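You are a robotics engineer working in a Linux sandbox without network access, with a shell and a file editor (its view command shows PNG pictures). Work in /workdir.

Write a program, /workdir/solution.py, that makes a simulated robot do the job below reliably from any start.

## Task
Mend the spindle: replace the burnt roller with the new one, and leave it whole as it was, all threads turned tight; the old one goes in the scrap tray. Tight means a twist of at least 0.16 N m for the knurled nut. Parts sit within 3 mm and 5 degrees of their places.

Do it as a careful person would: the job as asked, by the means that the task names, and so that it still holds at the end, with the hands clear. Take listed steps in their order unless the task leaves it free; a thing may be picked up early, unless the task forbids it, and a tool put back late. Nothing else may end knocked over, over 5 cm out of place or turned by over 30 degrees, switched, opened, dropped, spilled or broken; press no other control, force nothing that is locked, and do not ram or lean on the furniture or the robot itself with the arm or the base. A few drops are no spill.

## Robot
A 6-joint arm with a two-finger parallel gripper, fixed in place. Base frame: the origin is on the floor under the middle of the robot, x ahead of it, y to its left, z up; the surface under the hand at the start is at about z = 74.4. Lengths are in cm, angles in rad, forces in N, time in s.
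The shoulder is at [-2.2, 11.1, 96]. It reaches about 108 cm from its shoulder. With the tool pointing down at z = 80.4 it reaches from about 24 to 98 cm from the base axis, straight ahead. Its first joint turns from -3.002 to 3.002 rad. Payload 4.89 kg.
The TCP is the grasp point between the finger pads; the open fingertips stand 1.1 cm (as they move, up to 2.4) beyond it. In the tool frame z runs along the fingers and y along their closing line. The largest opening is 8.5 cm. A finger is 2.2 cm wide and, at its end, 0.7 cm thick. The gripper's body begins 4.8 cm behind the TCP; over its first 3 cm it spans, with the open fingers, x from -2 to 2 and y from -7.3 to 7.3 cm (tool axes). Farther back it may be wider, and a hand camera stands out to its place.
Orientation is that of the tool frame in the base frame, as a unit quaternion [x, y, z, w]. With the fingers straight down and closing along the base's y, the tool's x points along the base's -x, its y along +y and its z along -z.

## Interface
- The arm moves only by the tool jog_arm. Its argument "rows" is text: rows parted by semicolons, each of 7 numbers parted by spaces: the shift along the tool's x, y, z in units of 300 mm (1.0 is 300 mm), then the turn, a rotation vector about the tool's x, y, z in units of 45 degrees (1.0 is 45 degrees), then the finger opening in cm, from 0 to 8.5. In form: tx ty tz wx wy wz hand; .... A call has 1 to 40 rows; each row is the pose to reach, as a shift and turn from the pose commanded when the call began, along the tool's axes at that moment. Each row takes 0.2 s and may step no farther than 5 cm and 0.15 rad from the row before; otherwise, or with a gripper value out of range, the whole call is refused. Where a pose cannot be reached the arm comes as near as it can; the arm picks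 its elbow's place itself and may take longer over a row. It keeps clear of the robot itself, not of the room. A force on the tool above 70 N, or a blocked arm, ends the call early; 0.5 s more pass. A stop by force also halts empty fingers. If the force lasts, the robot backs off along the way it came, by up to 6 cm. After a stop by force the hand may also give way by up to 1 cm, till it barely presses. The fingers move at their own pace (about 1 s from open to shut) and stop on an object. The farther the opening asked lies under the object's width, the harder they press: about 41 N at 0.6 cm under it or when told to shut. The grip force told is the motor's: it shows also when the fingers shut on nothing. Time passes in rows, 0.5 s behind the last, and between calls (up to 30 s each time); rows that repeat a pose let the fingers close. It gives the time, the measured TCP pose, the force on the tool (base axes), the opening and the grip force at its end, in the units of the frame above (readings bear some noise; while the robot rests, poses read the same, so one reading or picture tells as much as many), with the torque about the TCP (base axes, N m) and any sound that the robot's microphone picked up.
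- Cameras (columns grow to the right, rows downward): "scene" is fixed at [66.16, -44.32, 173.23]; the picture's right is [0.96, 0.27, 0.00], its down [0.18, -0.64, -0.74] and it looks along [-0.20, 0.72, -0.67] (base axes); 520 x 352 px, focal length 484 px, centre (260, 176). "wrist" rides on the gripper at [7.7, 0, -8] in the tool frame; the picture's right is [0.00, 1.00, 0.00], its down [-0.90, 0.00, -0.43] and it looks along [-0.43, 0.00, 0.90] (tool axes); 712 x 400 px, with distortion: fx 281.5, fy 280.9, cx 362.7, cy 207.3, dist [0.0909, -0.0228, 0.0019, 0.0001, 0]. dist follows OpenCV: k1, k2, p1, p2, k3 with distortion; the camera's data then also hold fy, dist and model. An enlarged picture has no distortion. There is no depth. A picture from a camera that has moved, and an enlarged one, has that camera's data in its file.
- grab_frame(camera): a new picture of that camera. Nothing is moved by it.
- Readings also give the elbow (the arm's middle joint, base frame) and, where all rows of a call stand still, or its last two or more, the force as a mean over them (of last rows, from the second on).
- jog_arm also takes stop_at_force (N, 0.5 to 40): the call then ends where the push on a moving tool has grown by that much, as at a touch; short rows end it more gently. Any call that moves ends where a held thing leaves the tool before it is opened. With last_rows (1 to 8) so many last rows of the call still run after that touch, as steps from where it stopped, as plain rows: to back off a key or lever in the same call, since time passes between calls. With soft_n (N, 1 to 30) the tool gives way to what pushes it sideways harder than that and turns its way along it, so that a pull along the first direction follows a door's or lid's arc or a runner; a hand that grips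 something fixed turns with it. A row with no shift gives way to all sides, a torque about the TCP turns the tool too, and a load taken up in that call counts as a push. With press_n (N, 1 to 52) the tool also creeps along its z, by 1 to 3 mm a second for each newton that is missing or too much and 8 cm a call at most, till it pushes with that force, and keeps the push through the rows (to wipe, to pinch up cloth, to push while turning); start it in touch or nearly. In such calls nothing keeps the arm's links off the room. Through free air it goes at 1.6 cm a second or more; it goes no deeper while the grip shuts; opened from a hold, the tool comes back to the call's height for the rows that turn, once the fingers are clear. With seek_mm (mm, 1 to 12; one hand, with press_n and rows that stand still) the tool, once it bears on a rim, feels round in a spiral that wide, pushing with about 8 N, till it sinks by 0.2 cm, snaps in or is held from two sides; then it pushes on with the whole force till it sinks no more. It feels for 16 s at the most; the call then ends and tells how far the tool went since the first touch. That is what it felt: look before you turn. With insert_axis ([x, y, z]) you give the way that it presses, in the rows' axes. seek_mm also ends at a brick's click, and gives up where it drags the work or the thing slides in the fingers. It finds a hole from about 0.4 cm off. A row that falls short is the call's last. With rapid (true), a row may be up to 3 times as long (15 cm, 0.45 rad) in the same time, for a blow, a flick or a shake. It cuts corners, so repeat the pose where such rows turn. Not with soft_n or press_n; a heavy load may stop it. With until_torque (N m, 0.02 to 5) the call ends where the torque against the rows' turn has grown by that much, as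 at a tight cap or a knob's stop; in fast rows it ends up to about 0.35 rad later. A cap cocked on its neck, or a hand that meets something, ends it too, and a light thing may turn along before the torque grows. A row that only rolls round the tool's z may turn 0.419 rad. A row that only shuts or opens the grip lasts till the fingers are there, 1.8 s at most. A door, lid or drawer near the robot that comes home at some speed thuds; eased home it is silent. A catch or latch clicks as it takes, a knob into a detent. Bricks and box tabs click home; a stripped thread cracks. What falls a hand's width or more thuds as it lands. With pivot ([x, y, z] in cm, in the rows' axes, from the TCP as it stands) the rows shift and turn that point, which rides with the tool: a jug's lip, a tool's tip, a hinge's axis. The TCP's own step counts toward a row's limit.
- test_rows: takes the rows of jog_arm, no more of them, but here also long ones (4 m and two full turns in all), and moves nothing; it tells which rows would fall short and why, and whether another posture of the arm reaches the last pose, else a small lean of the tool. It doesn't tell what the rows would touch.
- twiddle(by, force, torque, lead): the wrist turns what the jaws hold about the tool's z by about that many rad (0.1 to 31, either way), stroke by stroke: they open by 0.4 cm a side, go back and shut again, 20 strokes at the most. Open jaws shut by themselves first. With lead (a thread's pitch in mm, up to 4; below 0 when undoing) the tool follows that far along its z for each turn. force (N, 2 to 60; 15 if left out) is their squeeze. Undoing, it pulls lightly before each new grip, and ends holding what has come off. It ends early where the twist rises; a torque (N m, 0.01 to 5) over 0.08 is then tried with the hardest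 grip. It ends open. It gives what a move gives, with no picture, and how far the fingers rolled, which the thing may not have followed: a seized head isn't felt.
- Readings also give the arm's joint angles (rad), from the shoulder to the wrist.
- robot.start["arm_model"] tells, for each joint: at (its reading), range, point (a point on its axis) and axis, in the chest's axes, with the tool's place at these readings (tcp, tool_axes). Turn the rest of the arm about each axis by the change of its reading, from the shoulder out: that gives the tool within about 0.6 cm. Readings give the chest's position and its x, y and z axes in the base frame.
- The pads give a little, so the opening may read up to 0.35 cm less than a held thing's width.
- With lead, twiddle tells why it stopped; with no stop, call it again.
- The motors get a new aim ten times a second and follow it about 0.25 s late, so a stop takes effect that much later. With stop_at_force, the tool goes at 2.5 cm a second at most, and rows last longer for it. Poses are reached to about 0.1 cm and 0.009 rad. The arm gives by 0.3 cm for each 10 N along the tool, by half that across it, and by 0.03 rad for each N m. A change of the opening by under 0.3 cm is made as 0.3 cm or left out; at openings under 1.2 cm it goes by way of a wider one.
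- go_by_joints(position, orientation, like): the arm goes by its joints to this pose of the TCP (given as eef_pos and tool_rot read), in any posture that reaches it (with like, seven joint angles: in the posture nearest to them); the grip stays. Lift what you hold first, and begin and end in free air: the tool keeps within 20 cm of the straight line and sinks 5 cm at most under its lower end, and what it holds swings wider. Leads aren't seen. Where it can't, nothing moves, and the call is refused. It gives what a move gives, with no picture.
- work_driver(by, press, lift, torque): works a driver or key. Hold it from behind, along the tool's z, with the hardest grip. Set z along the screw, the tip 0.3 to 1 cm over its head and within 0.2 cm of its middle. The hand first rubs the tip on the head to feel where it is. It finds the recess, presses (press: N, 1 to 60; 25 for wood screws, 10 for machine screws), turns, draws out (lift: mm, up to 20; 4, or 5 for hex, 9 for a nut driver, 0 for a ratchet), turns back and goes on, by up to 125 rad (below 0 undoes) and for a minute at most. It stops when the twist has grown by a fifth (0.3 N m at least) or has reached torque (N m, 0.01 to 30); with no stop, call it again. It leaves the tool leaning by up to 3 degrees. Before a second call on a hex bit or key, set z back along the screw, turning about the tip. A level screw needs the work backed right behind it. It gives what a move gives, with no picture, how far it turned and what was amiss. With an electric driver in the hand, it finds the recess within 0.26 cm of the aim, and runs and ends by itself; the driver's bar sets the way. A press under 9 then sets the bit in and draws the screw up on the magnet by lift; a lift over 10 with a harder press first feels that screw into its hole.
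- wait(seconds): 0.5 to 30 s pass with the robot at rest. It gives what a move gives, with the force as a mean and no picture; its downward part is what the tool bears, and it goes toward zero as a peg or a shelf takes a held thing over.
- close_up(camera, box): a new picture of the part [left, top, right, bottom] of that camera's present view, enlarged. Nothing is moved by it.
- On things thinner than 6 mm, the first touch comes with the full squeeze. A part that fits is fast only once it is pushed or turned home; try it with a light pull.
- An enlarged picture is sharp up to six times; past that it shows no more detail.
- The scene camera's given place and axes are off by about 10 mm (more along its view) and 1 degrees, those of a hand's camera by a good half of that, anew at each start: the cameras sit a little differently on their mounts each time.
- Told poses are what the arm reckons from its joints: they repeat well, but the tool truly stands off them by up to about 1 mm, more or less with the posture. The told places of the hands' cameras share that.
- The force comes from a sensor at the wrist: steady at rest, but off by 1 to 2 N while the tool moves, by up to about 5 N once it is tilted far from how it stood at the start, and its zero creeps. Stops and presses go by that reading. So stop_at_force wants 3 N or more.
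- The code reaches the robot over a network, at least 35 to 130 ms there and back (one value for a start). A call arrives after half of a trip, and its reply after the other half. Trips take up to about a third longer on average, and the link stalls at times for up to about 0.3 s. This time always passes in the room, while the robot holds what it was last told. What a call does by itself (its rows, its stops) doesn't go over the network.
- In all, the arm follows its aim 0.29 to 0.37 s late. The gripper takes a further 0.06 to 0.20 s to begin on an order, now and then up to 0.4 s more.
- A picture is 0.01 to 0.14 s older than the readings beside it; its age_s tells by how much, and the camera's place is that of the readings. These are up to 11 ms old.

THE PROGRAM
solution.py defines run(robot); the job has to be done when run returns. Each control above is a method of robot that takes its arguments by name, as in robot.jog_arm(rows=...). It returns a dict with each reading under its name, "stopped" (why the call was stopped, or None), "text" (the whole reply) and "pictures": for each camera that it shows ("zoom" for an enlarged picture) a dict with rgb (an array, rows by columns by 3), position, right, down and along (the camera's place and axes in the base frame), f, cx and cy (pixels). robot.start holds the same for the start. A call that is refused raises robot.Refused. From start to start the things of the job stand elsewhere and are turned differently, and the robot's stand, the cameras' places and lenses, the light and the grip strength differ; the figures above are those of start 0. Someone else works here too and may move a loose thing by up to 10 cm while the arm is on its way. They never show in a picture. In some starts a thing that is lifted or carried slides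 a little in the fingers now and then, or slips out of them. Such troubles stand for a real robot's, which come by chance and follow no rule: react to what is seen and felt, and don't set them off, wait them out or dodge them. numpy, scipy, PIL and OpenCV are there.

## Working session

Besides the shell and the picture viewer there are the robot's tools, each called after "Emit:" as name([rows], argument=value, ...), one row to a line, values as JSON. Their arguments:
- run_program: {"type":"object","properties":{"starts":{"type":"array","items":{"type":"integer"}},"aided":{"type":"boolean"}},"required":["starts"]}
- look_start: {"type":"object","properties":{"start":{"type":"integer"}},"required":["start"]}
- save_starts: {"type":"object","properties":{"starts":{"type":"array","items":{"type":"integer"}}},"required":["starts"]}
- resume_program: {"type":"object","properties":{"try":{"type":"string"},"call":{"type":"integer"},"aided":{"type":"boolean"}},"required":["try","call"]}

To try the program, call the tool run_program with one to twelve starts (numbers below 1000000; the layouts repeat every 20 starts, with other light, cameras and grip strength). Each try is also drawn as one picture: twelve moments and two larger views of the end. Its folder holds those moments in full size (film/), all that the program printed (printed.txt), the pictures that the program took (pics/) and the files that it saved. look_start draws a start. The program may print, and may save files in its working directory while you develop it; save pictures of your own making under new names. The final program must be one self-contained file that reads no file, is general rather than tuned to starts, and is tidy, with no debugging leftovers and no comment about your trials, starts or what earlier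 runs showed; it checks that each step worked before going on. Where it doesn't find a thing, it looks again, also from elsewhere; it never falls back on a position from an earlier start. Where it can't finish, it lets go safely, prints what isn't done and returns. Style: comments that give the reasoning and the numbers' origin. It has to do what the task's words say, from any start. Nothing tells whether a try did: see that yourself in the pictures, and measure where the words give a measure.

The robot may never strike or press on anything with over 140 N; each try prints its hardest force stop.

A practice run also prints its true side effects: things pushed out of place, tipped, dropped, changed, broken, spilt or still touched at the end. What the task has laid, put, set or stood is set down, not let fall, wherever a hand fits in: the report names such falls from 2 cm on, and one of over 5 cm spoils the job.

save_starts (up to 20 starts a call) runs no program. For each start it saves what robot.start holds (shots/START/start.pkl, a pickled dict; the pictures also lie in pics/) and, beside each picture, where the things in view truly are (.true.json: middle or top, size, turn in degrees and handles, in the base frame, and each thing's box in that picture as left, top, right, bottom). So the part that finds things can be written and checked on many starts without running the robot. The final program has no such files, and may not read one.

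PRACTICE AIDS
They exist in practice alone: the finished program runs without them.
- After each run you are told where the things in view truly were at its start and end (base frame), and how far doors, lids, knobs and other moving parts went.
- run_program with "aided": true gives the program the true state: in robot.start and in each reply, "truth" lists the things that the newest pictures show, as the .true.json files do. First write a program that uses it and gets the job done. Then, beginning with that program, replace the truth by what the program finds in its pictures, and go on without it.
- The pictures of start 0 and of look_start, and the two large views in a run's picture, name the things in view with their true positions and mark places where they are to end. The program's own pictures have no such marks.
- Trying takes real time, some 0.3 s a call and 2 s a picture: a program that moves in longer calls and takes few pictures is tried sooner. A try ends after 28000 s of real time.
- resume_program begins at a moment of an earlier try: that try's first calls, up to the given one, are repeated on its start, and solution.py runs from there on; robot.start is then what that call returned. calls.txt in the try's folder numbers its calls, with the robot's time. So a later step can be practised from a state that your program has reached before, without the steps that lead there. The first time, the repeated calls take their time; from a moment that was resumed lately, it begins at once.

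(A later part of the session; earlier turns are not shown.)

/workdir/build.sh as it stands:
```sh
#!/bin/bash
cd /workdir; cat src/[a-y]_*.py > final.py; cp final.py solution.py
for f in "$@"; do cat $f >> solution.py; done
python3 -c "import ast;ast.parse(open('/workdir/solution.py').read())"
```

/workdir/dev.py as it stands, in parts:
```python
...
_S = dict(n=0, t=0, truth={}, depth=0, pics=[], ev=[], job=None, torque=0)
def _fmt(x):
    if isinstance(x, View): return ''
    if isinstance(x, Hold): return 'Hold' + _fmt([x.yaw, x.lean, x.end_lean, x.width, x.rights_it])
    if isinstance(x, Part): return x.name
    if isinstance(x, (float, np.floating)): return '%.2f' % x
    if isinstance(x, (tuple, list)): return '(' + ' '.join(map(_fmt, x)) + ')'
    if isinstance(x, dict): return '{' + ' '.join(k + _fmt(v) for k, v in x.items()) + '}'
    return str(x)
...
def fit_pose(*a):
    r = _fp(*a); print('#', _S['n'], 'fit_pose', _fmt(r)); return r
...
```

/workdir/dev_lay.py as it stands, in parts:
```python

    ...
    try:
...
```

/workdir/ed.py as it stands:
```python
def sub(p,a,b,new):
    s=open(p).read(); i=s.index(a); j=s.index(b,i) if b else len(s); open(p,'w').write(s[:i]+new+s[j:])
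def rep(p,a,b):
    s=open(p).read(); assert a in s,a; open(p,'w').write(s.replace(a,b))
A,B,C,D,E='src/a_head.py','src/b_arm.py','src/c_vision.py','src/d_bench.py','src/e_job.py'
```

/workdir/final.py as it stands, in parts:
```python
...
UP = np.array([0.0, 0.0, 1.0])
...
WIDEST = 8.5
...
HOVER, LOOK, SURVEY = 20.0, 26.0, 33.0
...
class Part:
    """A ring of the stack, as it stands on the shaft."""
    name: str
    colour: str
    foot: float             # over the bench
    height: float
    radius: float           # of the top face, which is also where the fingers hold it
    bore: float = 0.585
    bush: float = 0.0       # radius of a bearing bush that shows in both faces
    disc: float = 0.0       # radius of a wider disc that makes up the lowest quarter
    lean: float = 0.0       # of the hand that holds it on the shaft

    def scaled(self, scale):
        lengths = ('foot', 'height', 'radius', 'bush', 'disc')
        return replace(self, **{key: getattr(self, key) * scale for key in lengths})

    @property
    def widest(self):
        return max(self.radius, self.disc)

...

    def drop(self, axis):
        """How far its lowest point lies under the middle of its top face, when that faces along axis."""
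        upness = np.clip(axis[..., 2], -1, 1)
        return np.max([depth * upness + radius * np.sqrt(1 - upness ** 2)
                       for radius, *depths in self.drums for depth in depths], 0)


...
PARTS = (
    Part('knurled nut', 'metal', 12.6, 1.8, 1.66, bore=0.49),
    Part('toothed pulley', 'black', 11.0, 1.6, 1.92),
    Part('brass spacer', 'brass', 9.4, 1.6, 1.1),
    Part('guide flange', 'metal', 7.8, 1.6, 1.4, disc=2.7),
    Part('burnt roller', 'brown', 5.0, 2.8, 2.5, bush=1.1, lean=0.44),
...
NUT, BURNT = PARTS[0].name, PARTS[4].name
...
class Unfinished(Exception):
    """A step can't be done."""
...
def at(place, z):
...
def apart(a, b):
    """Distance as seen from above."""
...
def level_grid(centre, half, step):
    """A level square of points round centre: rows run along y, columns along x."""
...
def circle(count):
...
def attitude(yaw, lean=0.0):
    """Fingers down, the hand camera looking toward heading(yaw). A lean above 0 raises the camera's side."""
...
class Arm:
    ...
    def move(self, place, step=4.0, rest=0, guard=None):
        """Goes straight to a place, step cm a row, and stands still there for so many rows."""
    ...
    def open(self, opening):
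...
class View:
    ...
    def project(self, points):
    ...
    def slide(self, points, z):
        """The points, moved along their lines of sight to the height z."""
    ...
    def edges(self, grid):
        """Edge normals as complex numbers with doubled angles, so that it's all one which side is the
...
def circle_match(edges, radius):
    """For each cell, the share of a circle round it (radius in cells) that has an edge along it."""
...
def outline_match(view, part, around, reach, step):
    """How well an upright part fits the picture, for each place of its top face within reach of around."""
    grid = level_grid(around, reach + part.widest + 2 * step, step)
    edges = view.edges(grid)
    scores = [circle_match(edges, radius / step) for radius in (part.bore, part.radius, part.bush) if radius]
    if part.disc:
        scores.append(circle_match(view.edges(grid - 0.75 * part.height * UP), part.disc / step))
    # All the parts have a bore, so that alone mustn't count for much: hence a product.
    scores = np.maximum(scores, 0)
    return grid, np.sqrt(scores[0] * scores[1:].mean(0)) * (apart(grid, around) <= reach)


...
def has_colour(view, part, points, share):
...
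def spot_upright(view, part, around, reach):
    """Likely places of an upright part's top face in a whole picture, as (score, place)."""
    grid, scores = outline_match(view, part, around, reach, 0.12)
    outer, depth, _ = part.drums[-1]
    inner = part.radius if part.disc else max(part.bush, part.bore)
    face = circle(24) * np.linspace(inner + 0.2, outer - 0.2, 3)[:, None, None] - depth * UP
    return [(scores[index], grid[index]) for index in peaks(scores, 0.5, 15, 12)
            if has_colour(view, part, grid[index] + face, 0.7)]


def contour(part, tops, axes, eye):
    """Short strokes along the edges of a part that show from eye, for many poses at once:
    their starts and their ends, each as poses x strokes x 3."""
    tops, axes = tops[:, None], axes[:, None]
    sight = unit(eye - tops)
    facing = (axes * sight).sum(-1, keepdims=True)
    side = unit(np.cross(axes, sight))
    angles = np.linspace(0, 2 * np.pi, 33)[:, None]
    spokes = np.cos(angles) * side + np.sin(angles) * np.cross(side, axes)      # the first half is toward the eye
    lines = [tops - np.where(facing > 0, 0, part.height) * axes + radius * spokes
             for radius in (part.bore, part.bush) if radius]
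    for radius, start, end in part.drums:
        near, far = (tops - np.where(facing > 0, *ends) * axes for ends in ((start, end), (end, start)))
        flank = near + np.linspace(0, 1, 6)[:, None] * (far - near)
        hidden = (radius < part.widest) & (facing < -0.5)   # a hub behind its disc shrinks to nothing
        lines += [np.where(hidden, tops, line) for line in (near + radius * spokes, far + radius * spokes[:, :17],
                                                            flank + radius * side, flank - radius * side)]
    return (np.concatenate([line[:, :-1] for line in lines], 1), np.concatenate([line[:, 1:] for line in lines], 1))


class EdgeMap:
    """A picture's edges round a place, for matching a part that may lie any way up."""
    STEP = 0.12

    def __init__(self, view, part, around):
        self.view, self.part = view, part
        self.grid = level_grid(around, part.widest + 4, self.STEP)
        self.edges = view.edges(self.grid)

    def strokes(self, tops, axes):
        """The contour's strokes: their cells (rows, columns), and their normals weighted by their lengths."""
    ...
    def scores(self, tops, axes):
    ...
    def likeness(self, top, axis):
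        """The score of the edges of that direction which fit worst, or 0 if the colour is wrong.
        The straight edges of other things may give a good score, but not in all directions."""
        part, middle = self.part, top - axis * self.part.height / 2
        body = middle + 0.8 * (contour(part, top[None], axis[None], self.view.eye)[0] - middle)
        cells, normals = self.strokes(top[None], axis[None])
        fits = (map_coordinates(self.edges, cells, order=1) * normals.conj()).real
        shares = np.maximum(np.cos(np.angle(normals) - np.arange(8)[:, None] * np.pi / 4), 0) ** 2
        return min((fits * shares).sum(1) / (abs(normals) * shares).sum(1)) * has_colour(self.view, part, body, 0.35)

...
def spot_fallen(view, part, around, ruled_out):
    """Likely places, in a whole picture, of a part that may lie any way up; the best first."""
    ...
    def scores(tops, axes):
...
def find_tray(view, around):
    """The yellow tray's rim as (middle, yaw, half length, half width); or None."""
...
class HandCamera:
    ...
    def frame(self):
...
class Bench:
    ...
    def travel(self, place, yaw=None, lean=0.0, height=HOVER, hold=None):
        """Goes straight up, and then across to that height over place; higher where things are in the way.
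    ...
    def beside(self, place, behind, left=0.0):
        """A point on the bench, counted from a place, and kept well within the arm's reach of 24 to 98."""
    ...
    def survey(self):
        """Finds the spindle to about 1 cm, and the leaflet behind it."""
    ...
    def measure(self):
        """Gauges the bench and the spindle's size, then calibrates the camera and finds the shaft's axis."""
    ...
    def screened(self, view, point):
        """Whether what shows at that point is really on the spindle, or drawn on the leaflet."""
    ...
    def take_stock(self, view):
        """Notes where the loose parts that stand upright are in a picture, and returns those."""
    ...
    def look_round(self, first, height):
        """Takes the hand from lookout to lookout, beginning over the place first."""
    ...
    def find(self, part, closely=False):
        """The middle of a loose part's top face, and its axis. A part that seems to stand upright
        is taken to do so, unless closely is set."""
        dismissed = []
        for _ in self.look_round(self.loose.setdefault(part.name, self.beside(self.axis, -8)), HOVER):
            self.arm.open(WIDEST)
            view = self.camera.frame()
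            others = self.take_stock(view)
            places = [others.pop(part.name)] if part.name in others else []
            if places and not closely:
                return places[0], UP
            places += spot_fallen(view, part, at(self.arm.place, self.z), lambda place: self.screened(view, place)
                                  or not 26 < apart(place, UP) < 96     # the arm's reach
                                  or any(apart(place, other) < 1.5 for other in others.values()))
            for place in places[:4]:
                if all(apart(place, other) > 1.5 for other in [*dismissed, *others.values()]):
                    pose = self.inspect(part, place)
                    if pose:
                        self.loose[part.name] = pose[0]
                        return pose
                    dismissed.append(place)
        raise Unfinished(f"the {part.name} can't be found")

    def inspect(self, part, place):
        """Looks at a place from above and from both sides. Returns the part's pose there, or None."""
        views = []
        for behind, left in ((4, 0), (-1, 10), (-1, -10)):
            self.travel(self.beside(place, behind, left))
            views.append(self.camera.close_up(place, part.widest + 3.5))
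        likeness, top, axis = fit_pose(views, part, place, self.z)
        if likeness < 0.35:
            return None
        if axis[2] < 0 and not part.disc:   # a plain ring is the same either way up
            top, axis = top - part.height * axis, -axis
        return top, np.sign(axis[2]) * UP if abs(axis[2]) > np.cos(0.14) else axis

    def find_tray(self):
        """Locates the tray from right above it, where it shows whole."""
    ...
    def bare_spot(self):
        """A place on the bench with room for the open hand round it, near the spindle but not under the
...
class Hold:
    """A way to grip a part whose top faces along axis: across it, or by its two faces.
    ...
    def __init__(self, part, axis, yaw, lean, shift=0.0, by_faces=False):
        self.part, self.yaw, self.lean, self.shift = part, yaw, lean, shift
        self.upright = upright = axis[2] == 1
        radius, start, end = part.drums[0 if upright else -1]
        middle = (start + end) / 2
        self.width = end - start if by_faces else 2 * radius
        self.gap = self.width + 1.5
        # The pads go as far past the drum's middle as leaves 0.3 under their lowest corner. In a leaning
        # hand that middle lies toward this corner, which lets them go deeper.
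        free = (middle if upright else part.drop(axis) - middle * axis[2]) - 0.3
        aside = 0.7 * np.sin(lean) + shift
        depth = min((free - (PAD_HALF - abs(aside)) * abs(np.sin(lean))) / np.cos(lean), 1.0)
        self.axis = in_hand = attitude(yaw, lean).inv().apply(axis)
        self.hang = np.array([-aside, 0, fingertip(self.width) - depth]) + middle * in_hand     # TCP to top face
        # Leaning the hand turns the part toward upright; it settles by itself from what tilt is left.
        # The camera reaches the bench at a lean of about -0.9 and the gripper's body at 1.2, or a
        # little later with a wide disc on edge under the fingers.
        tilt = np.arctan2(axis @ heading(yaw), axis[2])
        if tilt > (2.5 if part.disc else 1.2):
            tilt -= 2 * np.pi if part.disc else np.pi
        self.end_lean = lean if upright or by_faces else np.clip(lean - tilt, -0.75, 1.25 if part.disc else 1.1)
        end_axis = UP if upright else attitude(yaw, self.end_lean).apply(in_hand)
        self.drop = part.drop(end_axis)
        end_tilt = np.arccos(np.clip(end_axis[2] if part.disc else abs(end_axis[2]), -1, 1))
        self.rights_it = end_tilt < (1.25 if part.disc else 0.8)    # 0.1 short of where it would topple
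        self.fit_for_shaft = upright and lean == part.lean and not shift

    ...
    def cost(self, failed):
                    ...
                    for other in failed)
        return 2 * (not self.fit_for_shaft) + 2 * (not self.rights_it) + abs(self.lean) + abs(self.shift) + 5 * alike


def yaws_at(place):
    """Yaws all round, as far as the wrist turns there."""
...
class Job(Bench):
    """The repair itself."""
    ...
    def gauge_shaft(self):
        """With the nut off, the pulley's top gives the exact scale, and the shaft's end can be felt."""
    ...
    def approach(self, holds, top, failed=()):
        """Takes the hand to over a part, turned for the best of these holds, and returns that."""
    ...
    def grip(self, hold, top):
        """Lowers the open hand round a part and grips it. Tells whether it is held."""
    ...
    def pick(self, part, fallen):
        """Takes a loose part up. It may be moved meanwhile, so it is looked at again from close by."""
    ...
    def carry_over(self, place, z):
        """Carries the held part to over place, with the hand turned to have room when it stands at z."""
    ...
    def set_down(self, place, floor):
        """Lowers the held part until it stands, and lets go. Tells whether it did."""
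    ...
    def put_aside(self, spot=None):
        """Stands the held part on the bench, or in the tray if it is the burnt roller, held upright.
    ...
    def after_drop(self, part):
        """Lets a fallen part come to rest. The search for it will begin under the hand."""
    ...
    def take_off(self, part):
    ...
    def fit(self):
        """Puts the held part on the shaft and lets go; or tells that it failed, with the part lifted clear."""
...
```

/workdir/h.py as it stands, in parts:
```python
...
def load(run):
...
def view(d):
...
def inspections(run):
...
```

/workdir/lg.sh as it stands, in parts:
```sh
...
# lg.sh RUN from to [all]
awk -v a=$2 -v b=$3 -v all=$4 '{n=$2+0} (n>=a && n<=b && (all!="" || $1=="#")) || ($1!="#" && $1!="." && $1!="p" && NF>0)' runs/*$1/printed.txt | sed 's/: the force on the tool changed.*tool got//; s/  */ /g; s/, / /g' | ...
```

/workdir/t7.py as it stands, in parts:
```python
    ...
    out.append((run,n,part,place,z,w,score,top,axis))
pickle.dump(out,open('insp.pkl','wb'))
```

View /workdir/v/a.png

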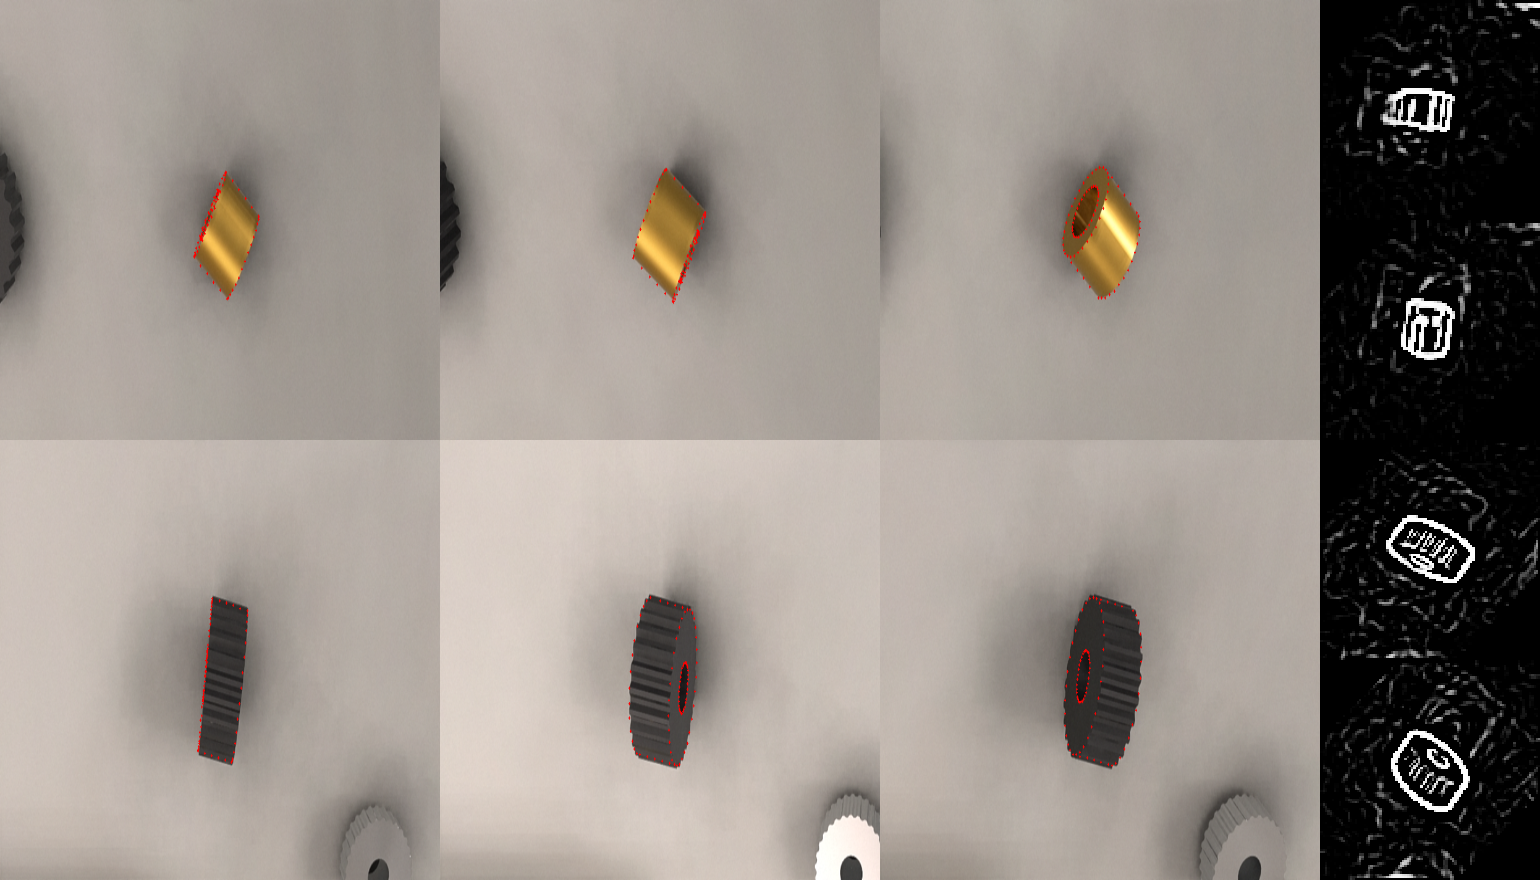

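```bash
cd /workdir && python3 - <<'E'
from ed import *
rep(A,"    disc: float = 0.0       # radius of a wider disc that makes up the lowest quarter\n","    base: float = 0.0       # radius of its lowest quarter, if that differs; then it has a right way up\n")
rep(A,"'bush', 'disc')","'bush', 'base')")
sub(A,"        return max(self.radius, self.disc)","    def drop(self",'''        return max(self.radius, self.base)

    @property
    def has_disc(self):
        return self.base > self.radius

    @property
    def drums(self):
        """Its cylinders, each as (radius, start, end), counted down from the top face."""
        if self.base:
            return [(self.radius, 0.0, 0.75 * self.height), (self.base, 0.75 * self.height, self.height)]
        return [(self.radius, 0.0, self.height)]

''')
rep(A,"1.66, bore=0.49)","1.66, bore=0.49, base=1.0)")
rep(A,"1.4, disc=2.7)","1.4, base=2.7)")
rep(C,"    if part.disc:\n        scores.append(circle_match(view.edges(grid - 0.75 * part.height * UP), part.disc / step))","    if part.has_disc:\n        scores.append(circle_match(view.edges(grid - part.drums[1][1] * UP), part.base / step))")
rep(C,"outer, depth, _ = part.drums[-1]\n    inner = part.radius if part.disc","outer, depth, _ = max(part.drums)\n    inner = part.radius if part.has_disc")
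rep(C,"181 if part.disc","181 if part.base")
sub(C,"        hidden = (radius < part.widest)","\n\nclass EdgeMap",'''        lines += [near + radius * spokes, far + radius * spokes[:, :17], flank + radius * side, flank - radius * side]
    starts, ends = np.concatenate([line[:, :-1] for line in lines], 1), np.concatenate([line[:, 1:] for line in lines], 1)
    # A stroke shrinks to nothing if its line of sight passes through a drum: by a face, or where it is nearest the axis.
    offsets = starts - tops
    depth = -(offsets * axes).sum(-1, keepdims=True)
    outward, slant = offsets + depth * axes, sight - facing * axes
    nearest = -(outward * slant).sum(-1, keepdims=True) / (1.0001 - facing ** 2)
    for radius, start, end in part.drums:
        first, last = np.sort([(depth - face) / (facing + 1e-9) for face in (start + 0.02, end - 0.02)], 0)
        passing = np.linalg.norm(outward + np.clip(nearest, np.maximum(first, 0), last) * slant, axis=-1, keepdims=True)
        ends = np.where((last > 0) & (passing < radius - 0.05), starts, ends)
    return starts, ends
''')
rep(C,"        return min((fits * shares).sum(1) / (abs(normals) * shares).sum(1)) * has_colour(self.view, part, body, 0.35)",
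"        return min((fits * shares).sum(1) / (abs(normals) * shares).sum(1)) * has_colour(self.view, part, body, 0.35)")
rep(C,"np.arange(8)[:, None] * np.pi / 4), 0) ** 2\n","np.arange(8)[:, None] * np.pi / 4), 0.1) ** 2\n")
rep(D,"and not part.disc:","and not part.base:")
rep(E,"part.drums[0 if upright else -1]","part.drums[0] if upright else max(part.drums)")
sub(E,"        if tilt > (2.5 if part.disc","        self.fit_for_shaft",'''        if tilt > (2.5 if part.base else 1.2):
            tilt -= 2 * np.pi if part.base else np.pi
        self.end_lean = lean if upright or by_faces else np.clip(lean - tilt, -0.75, 1.25 if part.has_disc else 1.1)
        end_axis = UP if upright else attitude(yaw, self.end_lean).apply(in_hand)
        self.drop = part.drop(end_axis)
        end_tilt = np.arccos(np.clip(end_axis[2] if part.base else abs(end_axis[2]), -1, 1))
        self.tilt_left = end_tilt * (end_tilt > (1.25 if part.has_disc else 0.8))   # 0.1 short of where it topples
''')
rep(E,"2 * (not self.rights_it)","1.5 * self.tilt_left")
E
sed -i 's/x.rights_it/x.tilt_left/' dev.py; sed -i 's/p\.disc/p.has_disc/g' dev_lay.py; grep -n '\.disc' src/*.py; ./build.sh dev.py; python3 - <<'E'
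from h import *
import final
n,part,place,z,w=[i for i in inspections('016_start129') if i[0]==661][0]
views=[view(d) for d in z]
s,top,axis=fit_pose(views,part,place,z[0]['z']); print(s,top,axis)
for share in (0.62,0.66,0.7,0.75):
    Part.drums=property(lambda s,share=share:[(s.radius,0,share*s.height),(s.base,share*s.height,s.height)])
    r=[]
    for base in (0.9,1.0,1.05,1.1,1.2):
        p=replace(part,base=base*z[0]['scale']); s,t,a=fit_pose(views,p,place,z[0]['z']); r.append((round(s,2),round(np.mean([EdgeMap(v,p,place).scores(t[None],a[None]) for v in views]),2)))
    print(share,np.array(r).tolist())
E
```

```text
src/c_vision.py:173:        tilts = np.radians(np.arange(0, 181 if self.part.disc else 91, 15))
src/d_bench.py:212:        if axis[2] < 0 and not part.disc:   # a plain ring is the same either way up
src/e_job.py:25:        if tilt > (2.5 if part.disc else 1.2):
src/e_job.py:26:            tilt -= 2 * np.pi if part.disc else np.pi
src/e_job.py:27:        self.end_lean = lean if upright or by_faces else np.clip(lean - tilt, -0.75, 1.25 if part.disc else 1.1)
src/e_job.py:30:        end_tilt = np.arccos(np.clip(end_axis[2] if part.disc else abs(end_axis[2]), -1, 1))
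src/e_job.py:31:        self.rights_it = end_tilt < (1.25 if part.disc else 0.8)    # 0.1 short of where it would toppleTraceback (most recent call last):
  File "<stdin>", line 22, in <module>
  File "/workdir/ed.py", line 4, in rep
    s=open(p).read(); assert a in s,a; open(p,'w').write(s.replace(a,b))
                             ^^^^^^
AssertionError: 181 if part.disc
Traceback (most recent call last):
  File "<stdin>", line 5, in <module>
  File "/workdir/final.py", line 544, in fit_pose
    tops, axes = maps[0].guesses(floor)
                 ~~~~~~~~~~~~~~~^^^^^^^
  File "/workdir/final.py", line 497, in guesses
    tilts = np.radians(np.arange(0, 181 if self.part.disc else 91, 15))
                                           ^^^^^^^^^^^^^^
AttributeError: 'Part' object has no attribute 'disc'
```

```bash
cd /workdir && python3 - <<'E'
from ed import *
rep(C,"181 if self.part.disc","181 if self.part.base")
sub(C,"        hidden = (radius < part.widest)","\n\nclass EdgeMap",'''        lines += [near + radius * spokes, far + radius * spokes[:, :17], flank + radius * side, flank - radius * side]
    starts = np.concatenate([line[:, :-1] for line in lines], 1)
    ends = np.concatenate([line[:, 1:] for line in lines], 1)
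    # A stroke shrinks to nothing if its line of sight, between a drum's two faces, comes within its radius.
    depth = ((tops - starts) * axes).sum(-1, keepdims=True)
    outward, slant = starts - tops + depth * axes, sight - facing * axes
    nearest = -(outward * slant).sum(-1, keepdims=True) / (1.0001 - facing ** 2)
    for radius, start, end in part.drums:
        first, last = np.sort([(depth - face) / (facing + 1e-9) for face in (start + 0.02, end - 0.02)], 0)
        passing = outward + np.clip(nearest, np.maximum(first, 0), last) * slant
        ends = np.where((last > 0) & (np.linalg.norm(passing, axis=-1, keepdims=True) < radius - 0.05), starts, ends)
    return starts, ends
''')
rep(C,"np.arange(8)[:, None] * np.pi / 4), 0) ** 2\n","np.arange(8)[:, None] * np.pi / 4), 0.1) ** 2\n")
rep(D,"and not part.disc:","and not part.base:")
rep(E,"part.drums[0 if upright else -1]","part.drums[0] if upright else max(part.drums)")
sub(E,"        if tilt > (2.5 if part.disc","        self.fit_for_shaft",'''        if tilt > (2.5 if part.base else 1.2):
            tilt -= 2 * np.pi if part.base else np.pi
        self.end_lean = lean if upright or by_faces else np.clip(lean - tilt, -0.75, 1.25 if part.has_disc else 1.1)
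        end_axis = UP if upright else attitude(yaw, self.end_lean).apply(in_hand)
        self.drop = part.drop(end_axis)
        end_tilt = np.arccos(np.clip(end_axis[2] if part.base else abs(end_axis[2]), -1, 1))
        self.tilt_left = end_tilt * (end_tilt > (1.25 if part.has_disc else 0.8))   # 0.1 short of where it topples
''')
rep(E,"2 * (not self.rights_it)","1.5 * self.tilt_left")
E
grep -n '\.disc' src/*.py; ./build.sh dev.py; python3 - <<'E'
from h import *
import final
n,part,place,z,w=[i for i in inspections('016_start129') if i[0]==661][0]
views=[view(d) for d in z]
s,top,axis=fit_pose(views,part,place,z[0]['z']); print(s,top,axis)
for share in (0.62,0.66,0.7,0.75):
    Part.drums=property(lambda s,share=share:[(s.radius,0,share*s.height),(s.base,share*s.height,s.height)])
    r=[]
    for base in (0.9,1.0,1.05,1.1,1.2):
        p=replace(part,base=base*z[0]['scale']); s,t,a=fit_pose(views,p,place,z[0]['z']); r.append((round(s,2),round(np.mean([EdgeMap(v,p,place).scores(t[None],a[None]) for v in views]),2)))
    print(share,np.array(r).tolist())
E
```

```text
0.3065150634728405 [35.39 31.88 76.48] [ 0.35 -0.94 -0.  ]
0.62 [[0.18, 0.32], [0.2, 0.33], [0.2, 0.34], [0.21, 0.33], [0.19, 0.31]]
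0.66 [[0.23, 0.36], [0.23, 0.37], [0.21, 0.33], [0.23, 0.37], [0.12, 0.25]]
0.7 [[0.26, 0.39], [0.27, 0.4], [0.27, 0.4], [0.27, 0.39], [0.25, 0.36]]
0.75 [[0.3, 0.4], [0.31, 0.39], [0.3, 0.39], [0.31, 0.39], [0.27, 0.36]]
```

```bash
cd /workdir && python3 - <<'E'
from h import *
n,part,place,z,w=[i for i in inspections('016_start129') if i[0]==661][0]
views=[view(d) for d in z]
s,top,axis=fit_pose(views,part,place,z[0]['z']); a=[]
for v in views:
    im=v.picture['rgb'][...,::-1].copy(); e=EdgeMap(v,part,place); cells,nm=e.strokes(top[None],axis[None])
    f=((map_coordinates(e.edges,cells,order=1)*nm.conj()).real/(abs(nm)+1e-9))[0]
    st,en=contour(part,top[None],axis[None],v.eye); c=v.project(top-axis*.8).astype(int); print(im.shape)
    r=im.shape[0]//4; im=cv2.resize(im[c[1]-r:c[1]+r,c[0]-r:c[0]+r],(560,560),interpolation=2)
    for p,q,k in zip(v.project((st+en)[0]/2),f,abs(nm[0])):
        if k>0: cv2.circle(im,tuple(int(round(x)) for x in (p-c+r+.5)*280/r),2,(0,255,0) if q>.5 else (0,200,255) if q>0 else (0,0,255),-1)
    a.append(im)
cv2.imwrite('v/a.png',np.hstack(a))
E
```

```text
(398, 712, 3)
(398, 712, 3)
(398, 712, 3)
```

View /workdir/v/a.png

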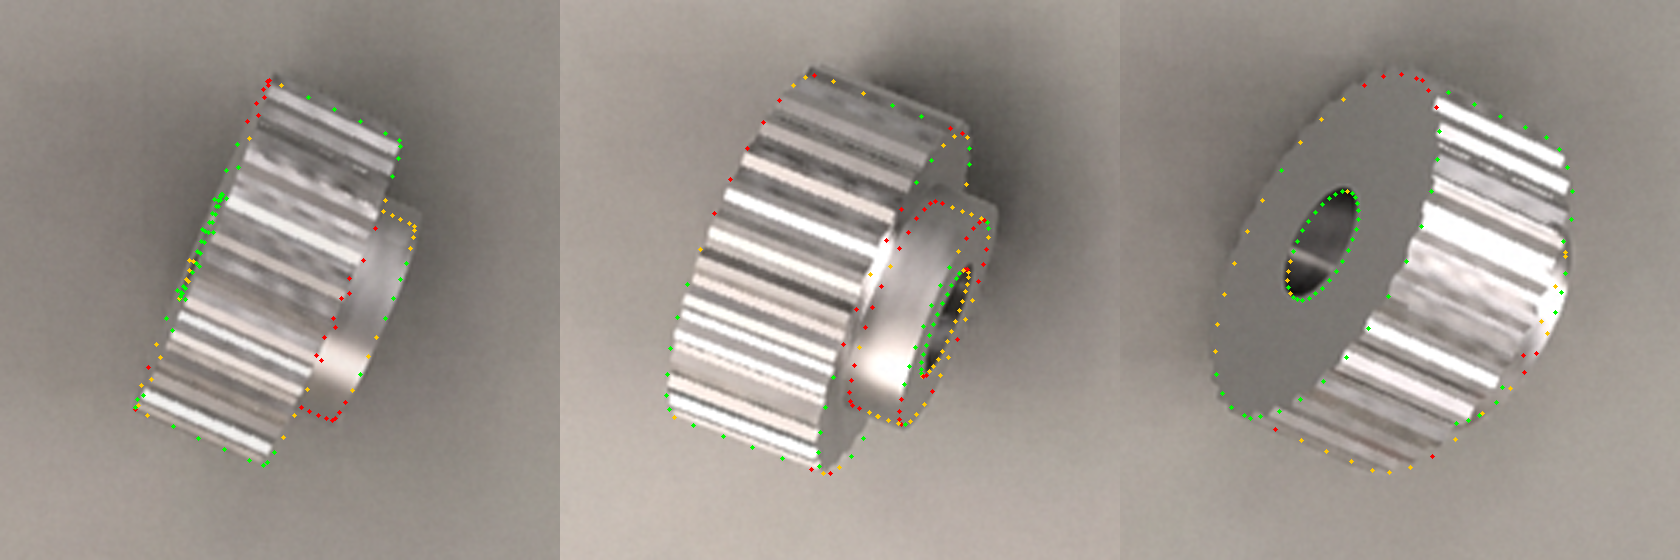

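```bash
cd /workdir && python3 - <<'E'
from ed import *
rep(A,"1.66, bore=0.49, base=1.0)","1.66, bore=0.49, base=1.08, ribbed=True)")
rep(A,"    lean: float = 0.0 ","    ribbed: bool = False    # whether a knurl stripes its flank\n    lean: float = 0.0 ")
rep(C,"        lines += [near + radius * spokes, far + radius * spokes[:, :17], flank + radius * side, flank - radius * side]\n",
'''        lines += [near + radius * spokes, far + radius * spokes[:, :17]]
        lines += [flank + radius * spokes[:, [index]]
                  for index in ((0, 5, 7, 9, 11, 16) if part.ribbed and radius == part.radius else (0, 16))]
''')
sub(D,"        dismissed = []","    def inspect(",'''        inspected, best = [], (0.0, None, None)
        lookouts = self.look_round(self.loose.setdefault(part.name, self.beside(self.axis, -8)), HOVER)
        for count, _ in enumerate(lookouts):
            self.arm.open(WIDEST)
            view = self.camera.frame()
            others = self.take_stock(view)
            places = [others.pop(part.name)] if part.name in others else []
            if places and not closely:
                return places[0], UP
            places += spot_fallen(view, part, at(self.arm.place, self.z), lambda place: self.screened(view, place)
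                                  or not 26 < apart(place, UP) < 96     # the arm's reach
                                  or any(apart(place, other) < 1.5 for other in others.values()))
            # Grey metal on the grey bench may show few of its edges: the longer the search, the fewer will do.
            enough = 0.3 - 0.012 * count
            for place in places[:4]:
                if best[0] < enough and all(apart(place, other) > 1.5 for other in [*inspected, *others.values()]):
                    best = max(best, self.inspect(part, place), key=lambda fit: fit[0])
                    inspected.append(place)
            if best[0] >= enough:
                self.loose[part.name] = best[1]
                return best[1:]
        raise Unfinished(f"the {part.name} can't be found")

''')
rep(D,"Returns the part's pose there, or None.","Returns the part's likeness and pose there.")
rep(D,"        if likeness < 0.35:\n            return None\n","")
rep(D,"        return top, np.sign(axis[2])","        return likeness, top, np.sign(axis[2])")
E
cat > dev_flip.py <<'E'

# ---- development: turn the nut upside down on purpose, and have it righted
def _mend(self):
    self.survey(); self.measure(); self.find(self.parts[-1]); self.find_tray()
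    self.take_off(self.parts[0]); self.gauge_shaft()
    p = self.parts[0]; find = self.find
    def note(tag):
        self.travel(self.arm.aim); self.robot.grab_frame(camera='wrist'); _S['ev'].append(f"{tag}{_S['truth'][p.name]['tilt']}@{_S['n']}")
    def flipped(part, closely=False):
        top, axis = find(part, True)
        return top - 0.75 * part.height * axis, -axis
    for rnd in range(2):
        try:
            spot = self.bare_spot(); top, axis = self.find(p)
            hold = self.approach([Hold(p, UP, yaw, -0.44) for yaw in yaws_at(top)], top)
            self.arm.move(hold.place(top) + 5 * UP, step=2, rest=1); self.grip(hold, top)
            hold.end_lean = 1.1; hold.drop = p.drop(attitude(0, hold.end_lean).apply(hold.axis))
            self.travel(spot, self.yaw + (rnd - 0.5) * 2.5, hold=hold); self.carry_over(spot, self.z); self.set_down(spot, self.z); note('laid')
            spot = self.bare_spot(); self.find = flipped; self.pick(p, True); self.find = find; self.put_aside(spot); note('flipped')
        except Dropped: self.after_drop(p); note('drop')
        self.find = find
        for i in range(5):
            try:
                spot = self.bare_spot(); self.pick(p, True); self.put_aside(spot); note('now')
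                if self.hold.upright: break
            except Dropped: self.after_drop(p); note('drop')
Job.mend = _mend
E
./build.sh dev.py dev_flip.py; python3 show.py 016_start129 661 | cut -c1-100
```

```text
661 0.30035557939535723 [35.38 31.87 76.47] [ 0.33 -0.94  0.  ] [35.1  32.66 76.46] {'name': 'knurle
0.3615680347777713 [0.49]
0.12386058759464837 [0.24]
0.41563811581365206 [0.45]
```

Emit:
run_program(starts=[131,132], aided=true)

```text
start 131: the program ran to its end; ended at 694 s after 409 calls; force stops 0; side effects: none; picture: runs/017_start131/film.png
truly, at the start (base frame, cm): new roller middle [43.3, 51.3, 76.0], turned -92.0 degrees; guide flange middle [55.8, 52.8, 82.6], turned -35.0 degrees; brass spacer middle [55.8, 52.8, 84.1], turned -35.0 degrees; toothed pulley middle [55.8, 52.8, 85.6], turned -35.0 degrees; knurled nut middle [55.8, 52.8, 87.2], turned -35.0 degrees; burnt roller middle [55.8, 52.8, 80.6], turned -35.0 degrees; scrap tray top [78.9, 40.1, 75.0], turned -23.0 degrees
truly, at the end (base frame, cm): new roller middle [43.3, 51.3, 76.0], turned -92.0 degrees; guide flange middle [55.8, 52.8, 82.6], turned -35.0 degrees; brass spacer middle [55.8, 52.8, 84.1], turned -35.0 degrees; toothed pulley middle [55.8, 52.8, 85.6], turned -35.0 degrees; knurled nut middle [54.1, 32.1, 76.2], turned -142.0 degrees; burnt roller middle [55.8, 52.8, 80.6], turned -35.0 degrees
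                                                                                                                                                                                                                                                                                                                                                                                                                                                                                                                                                                                                                                                                                                                                                                                                                                                                                                                                                                                                                                                                                                                                                                                                                                                                                                                                                                                                                                                                                                                                                                                                                                                                                                                                                                                                                                                                                                                                                                                                                                                                                                                                                                                                                                                                                                                                                                                                                        
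SUMMARY calls 409 t 693.8 todo 5 twist 0 scatter 0.016 laid90@152 search55:knurl@154 no-sight:knurl@214 search36:knurl@215 flipped153@269 now180@298 now180@329 laid90@353

start 132: the program ran to its end; ended at 640 s after 423 calls; force stops 0; side effects: none; picture: runs/017_start132/film.png
truly, at the start (base frame, cm): new roller middle [61.3, 46.8, 76.4], turned -163.0 degrees; guide flange middle [63.3, 34.8, 83.4], turned -52.0 degrees; brass spacer middle [63.3, 34.8, 85.0], turned -52.0 degrees; toothed pulley middle [63.3, 34.8, 86.6], turned -52.0 degrees; knurled nut middle [63.3, 34.8, 88.4], turned 158.0 degrees; burnt roller middle [63.3, 34.8, 81.3], turned -52.0 degrees; scrap tray top [73.4, 12.4, 75.3], turned -58.0 degrees
truly, at the end (base frame, cm): new roller middle [61.3, 46.8, 76.4], turned -163.0 degrees; guide flange middle [63.3, 34.8, 83.4], turned -52.0 degrees; toothed pulley middle [63.3, 34.8, 86.6], turned -52.0 degrees; knurled nut middle [43.6, 30.6, 75.9], turned -103.0 degrees; burnt roller middle [63.3, 34.8, 81.3], turned -52.0 degrees; scrap tray top [73.4, 12.4, 75.3], turned -58.0 degrees
                                                                                                                                                                                                                                                                                                                                                                                                                                                                                                                                                                                                                                                                                                                                                                                                                                                                                                                                                                                                                                                                                                                                                                                                                                                                 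                                                                                                                                                                                                                                                                                                                                                                                                                                                                                                                                                                                                                                                                                                                                                                                                                                                                                                                                                                                                                                                                                                      
SUMMARY calls 423 t 640.1 todo 5 twist 0 scatter 0.019 laid90@146 search39:knurl@148 flipped0@206 after_drop:knurl@229 drop180@234 now180@263 now180@292 now180@323 laid90@347 search23:knurl@349 flipped153@391 now180@422
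```

```bash
cd /workdir && for s in 131 132; do grep -h -e 'inspect ->' -e 'approach ->' -e Stopped runs/017_start$s/printed.txt | sed 's/  */ /g; s/, / /g; s/inspect -> //; s/approach -> //; s/\[[0-9.]* [0-9.]*\] //' | grep -v -e '(0.0[0-9] \[' -e '(-0.[01]' | tail -n +2; done
```

```text
# 137 Hold(0.97 -0.44 -0.44 3.07 0.00)
# 163 (0.12 [52.88 34.16 76.81] [-0.07 -0.18 0.98]) TRUE [52.7 34.4 76.2] 90
# 207 (0.21 [43.34 51.31 75.66] [-0. -0. -1.]) TRUE [52.7 34.4 76.2] 90
# 213 Hold(0.87 0.00 0.00 3.07 0.00)
# 225 (0.25 [53.55 34.23 76.22] [ 0.95 -0.32 -0.03]) TRUE [52.7 34.4 76.2] 90
# 237 (0.13 [61.59 48.68 76.05] [-0.09 -0.11 0.99]) TRUE [52.7 34.4 76.2] 90
# 255 Hold(-0.33 0.00 1.10 3.07 0.00)
# 280 (0.44 [46.02 39.54 76.2 ] [-0.25 -0.09 0.97]) TRUE [45.4 39.5 76.3] 153
# 284 Hold(0.34 0.00 0.26 3.07 0.00)
# 309 (0.39 [53.38 32.85 76.04] [0. 0. 1.]) TRUE [53.4 32.8 75.5] 180
# 313 Hold(0.94 0.00 0.00 3.07 0.00)
# 338 Hold(0.97 -0.44 -0.44 3.07 0.00)
# 364 (0.11 [54.17 31.83 76.53] [ 0.05 -0.27 0.96]) TRUE [54.1 32.1 76.2] 90
# 378 (0.13 [61.63 48.64 76.05] [0. 0. 1.]) TRUE [54.1 32.1 76.2] 90
Stopped as the knurled nut can't be found. Not done: take the burnt roller off; fit the new roller; put the other rings back; tighten the nut; leave the burnt roller in the scrap tray.
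# 131 Hold(0.70 -0.44 -0.44 3.26 0.00)
# 157 (0.20 [40.25 28.29 76.81] [-0.85 0.52 0.01]) TRUE [40.6 28.1 76.6] 90
# 191 Hold(2.60 0.00 1.10 3.26 0.00)
# 217 (0.49 [49.1 24.1 76.81] [-0.2 -0.12 0.97]) TRUE [49.1 24.2 75.9] 0
# 221 Hold(0.53 0.00 0.23 3.26 0.00)
# 245 (0.41 [49.45 15.08 76.49] [-0.03 -0.21 0.98]) TRUE [49.5 15.1 75.9] 180
# 249 Hold(1.42 0.00 0.21 3.26 0.00)
# 274 (0.42 [48.66 24.75 76.44] [ 0. -0.15 0.99]) TRUE [48.6 24.8 75.9] 180
# 278 Hold(1.59 0.00 0.15 3.26 0.00)
# 303 (0.44 [55.21 16.66 76.33] [0. 0. 1.]) TRUE [55.2 16.7 75.9] 180
# 307 Hold(0.68 0.00 0.00 3.26 0.00)
# 332 Hold(0.72 -0.44 -0.44 3.26 0.00)
# 360 (0.22 [56.85 14.88 76.72] [ 0.42 -0.91 0. ]) TRUE [56.5 15.8 76.6] 90
# 376 Hold(-1.14 0.00 1.10 3.26 0.00)
# 402 (0.42 [50.26 23.02 76.36] [0. 0. 1.]) TRUE [50.1 23.5 76.6] 153
# 406 Hold(0.69 0.00 0.00 3.26 0.00)
```

```bash
cd /workdir && cat > h2.py <<'E'
from h import *
import sys
out=[]
for run in sys.argv[1:]:
    g=None
    for n,part,place,z,w in inspections(run):
        if g is None: g=view(load(run)[0]).grey
        out.append(dict(run=run,n=n,name=part.name,place=place,z=z,w=w,grey=g,t=z[-1]['T'][part.name]))
pickle.dump(out,open('insp.pkl','wb'))
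E
python3 h2.py 014_start125 014_start126 016_start129 016_start130 017_start131 017_start132; python3 - <<'E'
from h import *
I=[i for i in pickle.load(open('insp.pkl','rb')) if i['name']==NUT and apart(i['place'],i['t']['centre'])<2]
rows=[]
for i in I:
    a=[]
    for d in i['z']:
        v=view(d); c=v.project(np.array(i['t']['centre'])); r=2.3*v.focal[0]/np.linalg.norm(v.eye-i['t']['centre'])
        a.append(cv2.resize(cv2.getRectSubPix(v.picture['rgb'][...,::-1].copy(),(int(2*r),)*2,tuple(c)),(200,200)))
    a=np.hstack(a); cv2.putText(a,f"{i['run'][-3:]} {i['n']} t{i['t']['tilt']}",(2,12),0,.45,(0,0,255)); rows.append(a)
rows=rows[:15]; rows+=[0*rows[0]]*(-len(rows)%3)
cv2.imwrite('v/a.png',np.vstack([np.hstack(rows[k:k+3]) for k in range(0,len(rows),3)])); print(len(I))
E
```

```text
11
```

View /workdir/v/a.png

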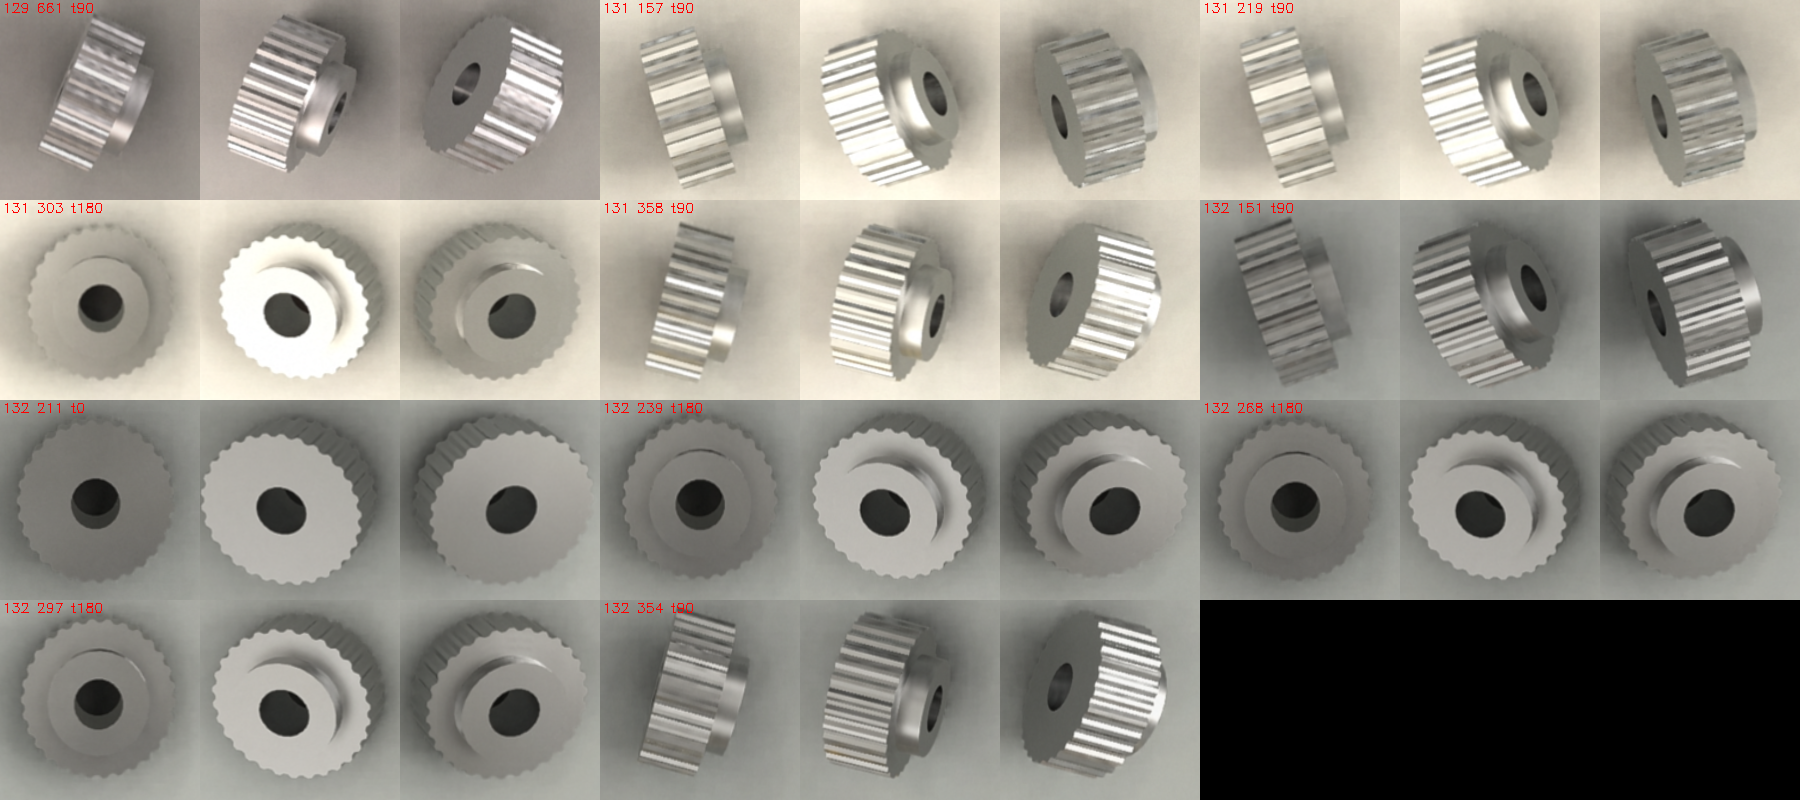

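```bash
cd /workdir && cat > t10.py <<'E'
from h import *
import final,sys,time
I=pickle.load(open('insp.pkl','rb'))
FIX={('131',274):([46.1,39.6,75.5],180),('132',396):([50.26,23.0,75.9],180)}
for i in I:
    k=(i['run'][-3:],i['n'])
    if k in FIX: i['t']=dict(centre=FIX[k][0],tilt=FIX[k][1])
    i['true']=apart(i['place'],i['t']['centre'])<2.5 and i['t']['centre'][2]>70
    i['part']=[p for p in PARTS if p.name==i['name']][0].scaled(i['z'][0]['scale'])
def views(i):
    if 'v' not in i:
        i['v']=[view(d) for d in i['z']]
        for v in i['v']: v.grey=i['grey']
    return i['v']
def report(sel,fit=None,short=False):
    out=[];t0=time.time()
    for i in sel:
        s,top,axis=(fit or final.fit_pose)(views(i),i['part'],i['place'],i['z'][0]['z'])
        mid=top-axis*i['part'].height/2; tilt=np.degrees(np.arccos(axis[2])); dt=abs(tilt-i['t']['tilt'])
        if not i['part'].base: dt=min(dt,abs(180-tilt-i['t']['tilt']))
        e=np.linalg.norm(mid-i['t']['centre'])
        if i['true']: out.append('%s%.2f(%d:%.1f,%d%s)'%('' if e<.35 and dt<8 else '!',s,i['t']['tilt'],e,dt,',%d'%np.degrees(np.arctan2(axis[1],axis[0])) if abs(axis[2])<.5 and i['part'].base else ''))
        else: out.append('%.2f'%s)
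        if len(sel)>30: i.pop('v')
    print(' '.join(out),'| %.1fs'%((time.time()-t0)/len(sel)))
NUTS=[i for i in I if i['name']==NUT and i['true']]
if __name__=='__main__':
    report(NUTS)
    rows=[]
    for step in (0.12,0.06):
        EdgeMap.STEP=step; a=[]
        for i in (NUTS[1],NUTS[4],NUTS[8]):
            for v in views(i):
                g=level_grid(v.slide(np.array(i['t']['centre']),i['place'][2]),2.4,step); e=v.edges(g)
                hsv=np.uint8(np.dstack([(np.angle(e)+np.pi)/2/np.pi*179,0*abs(e)+255,abs(e)*255]))
                a.append(cv2.resize(cv2.cvtColor(hsv,cv2.COLOR_HSV2BGR),(200,200),interpolation=0))
        rows.append(np.hstack(a))
    cv2.imwrite('v/a.png',np.vstack(rows))
E
python3 t10.py
```

```text
0.30(90:0.1,0,-70) 0.24(90:0.1,1,-18) 0.25(90:0.1,2,-18) !0.44(180:0.2,164) !0.38(180:0.3,173) !0.11(90:0.5,73) !0.20(90:0.5,0,148) !0.50(0:0.2,13) !0.41(180:0.3,167) !0.42(180:0.4,171) !0.44(180:0.5,174) 0.22(90:0.2,0,-65) !0.42(180:0.4,172) | 1.5s
```

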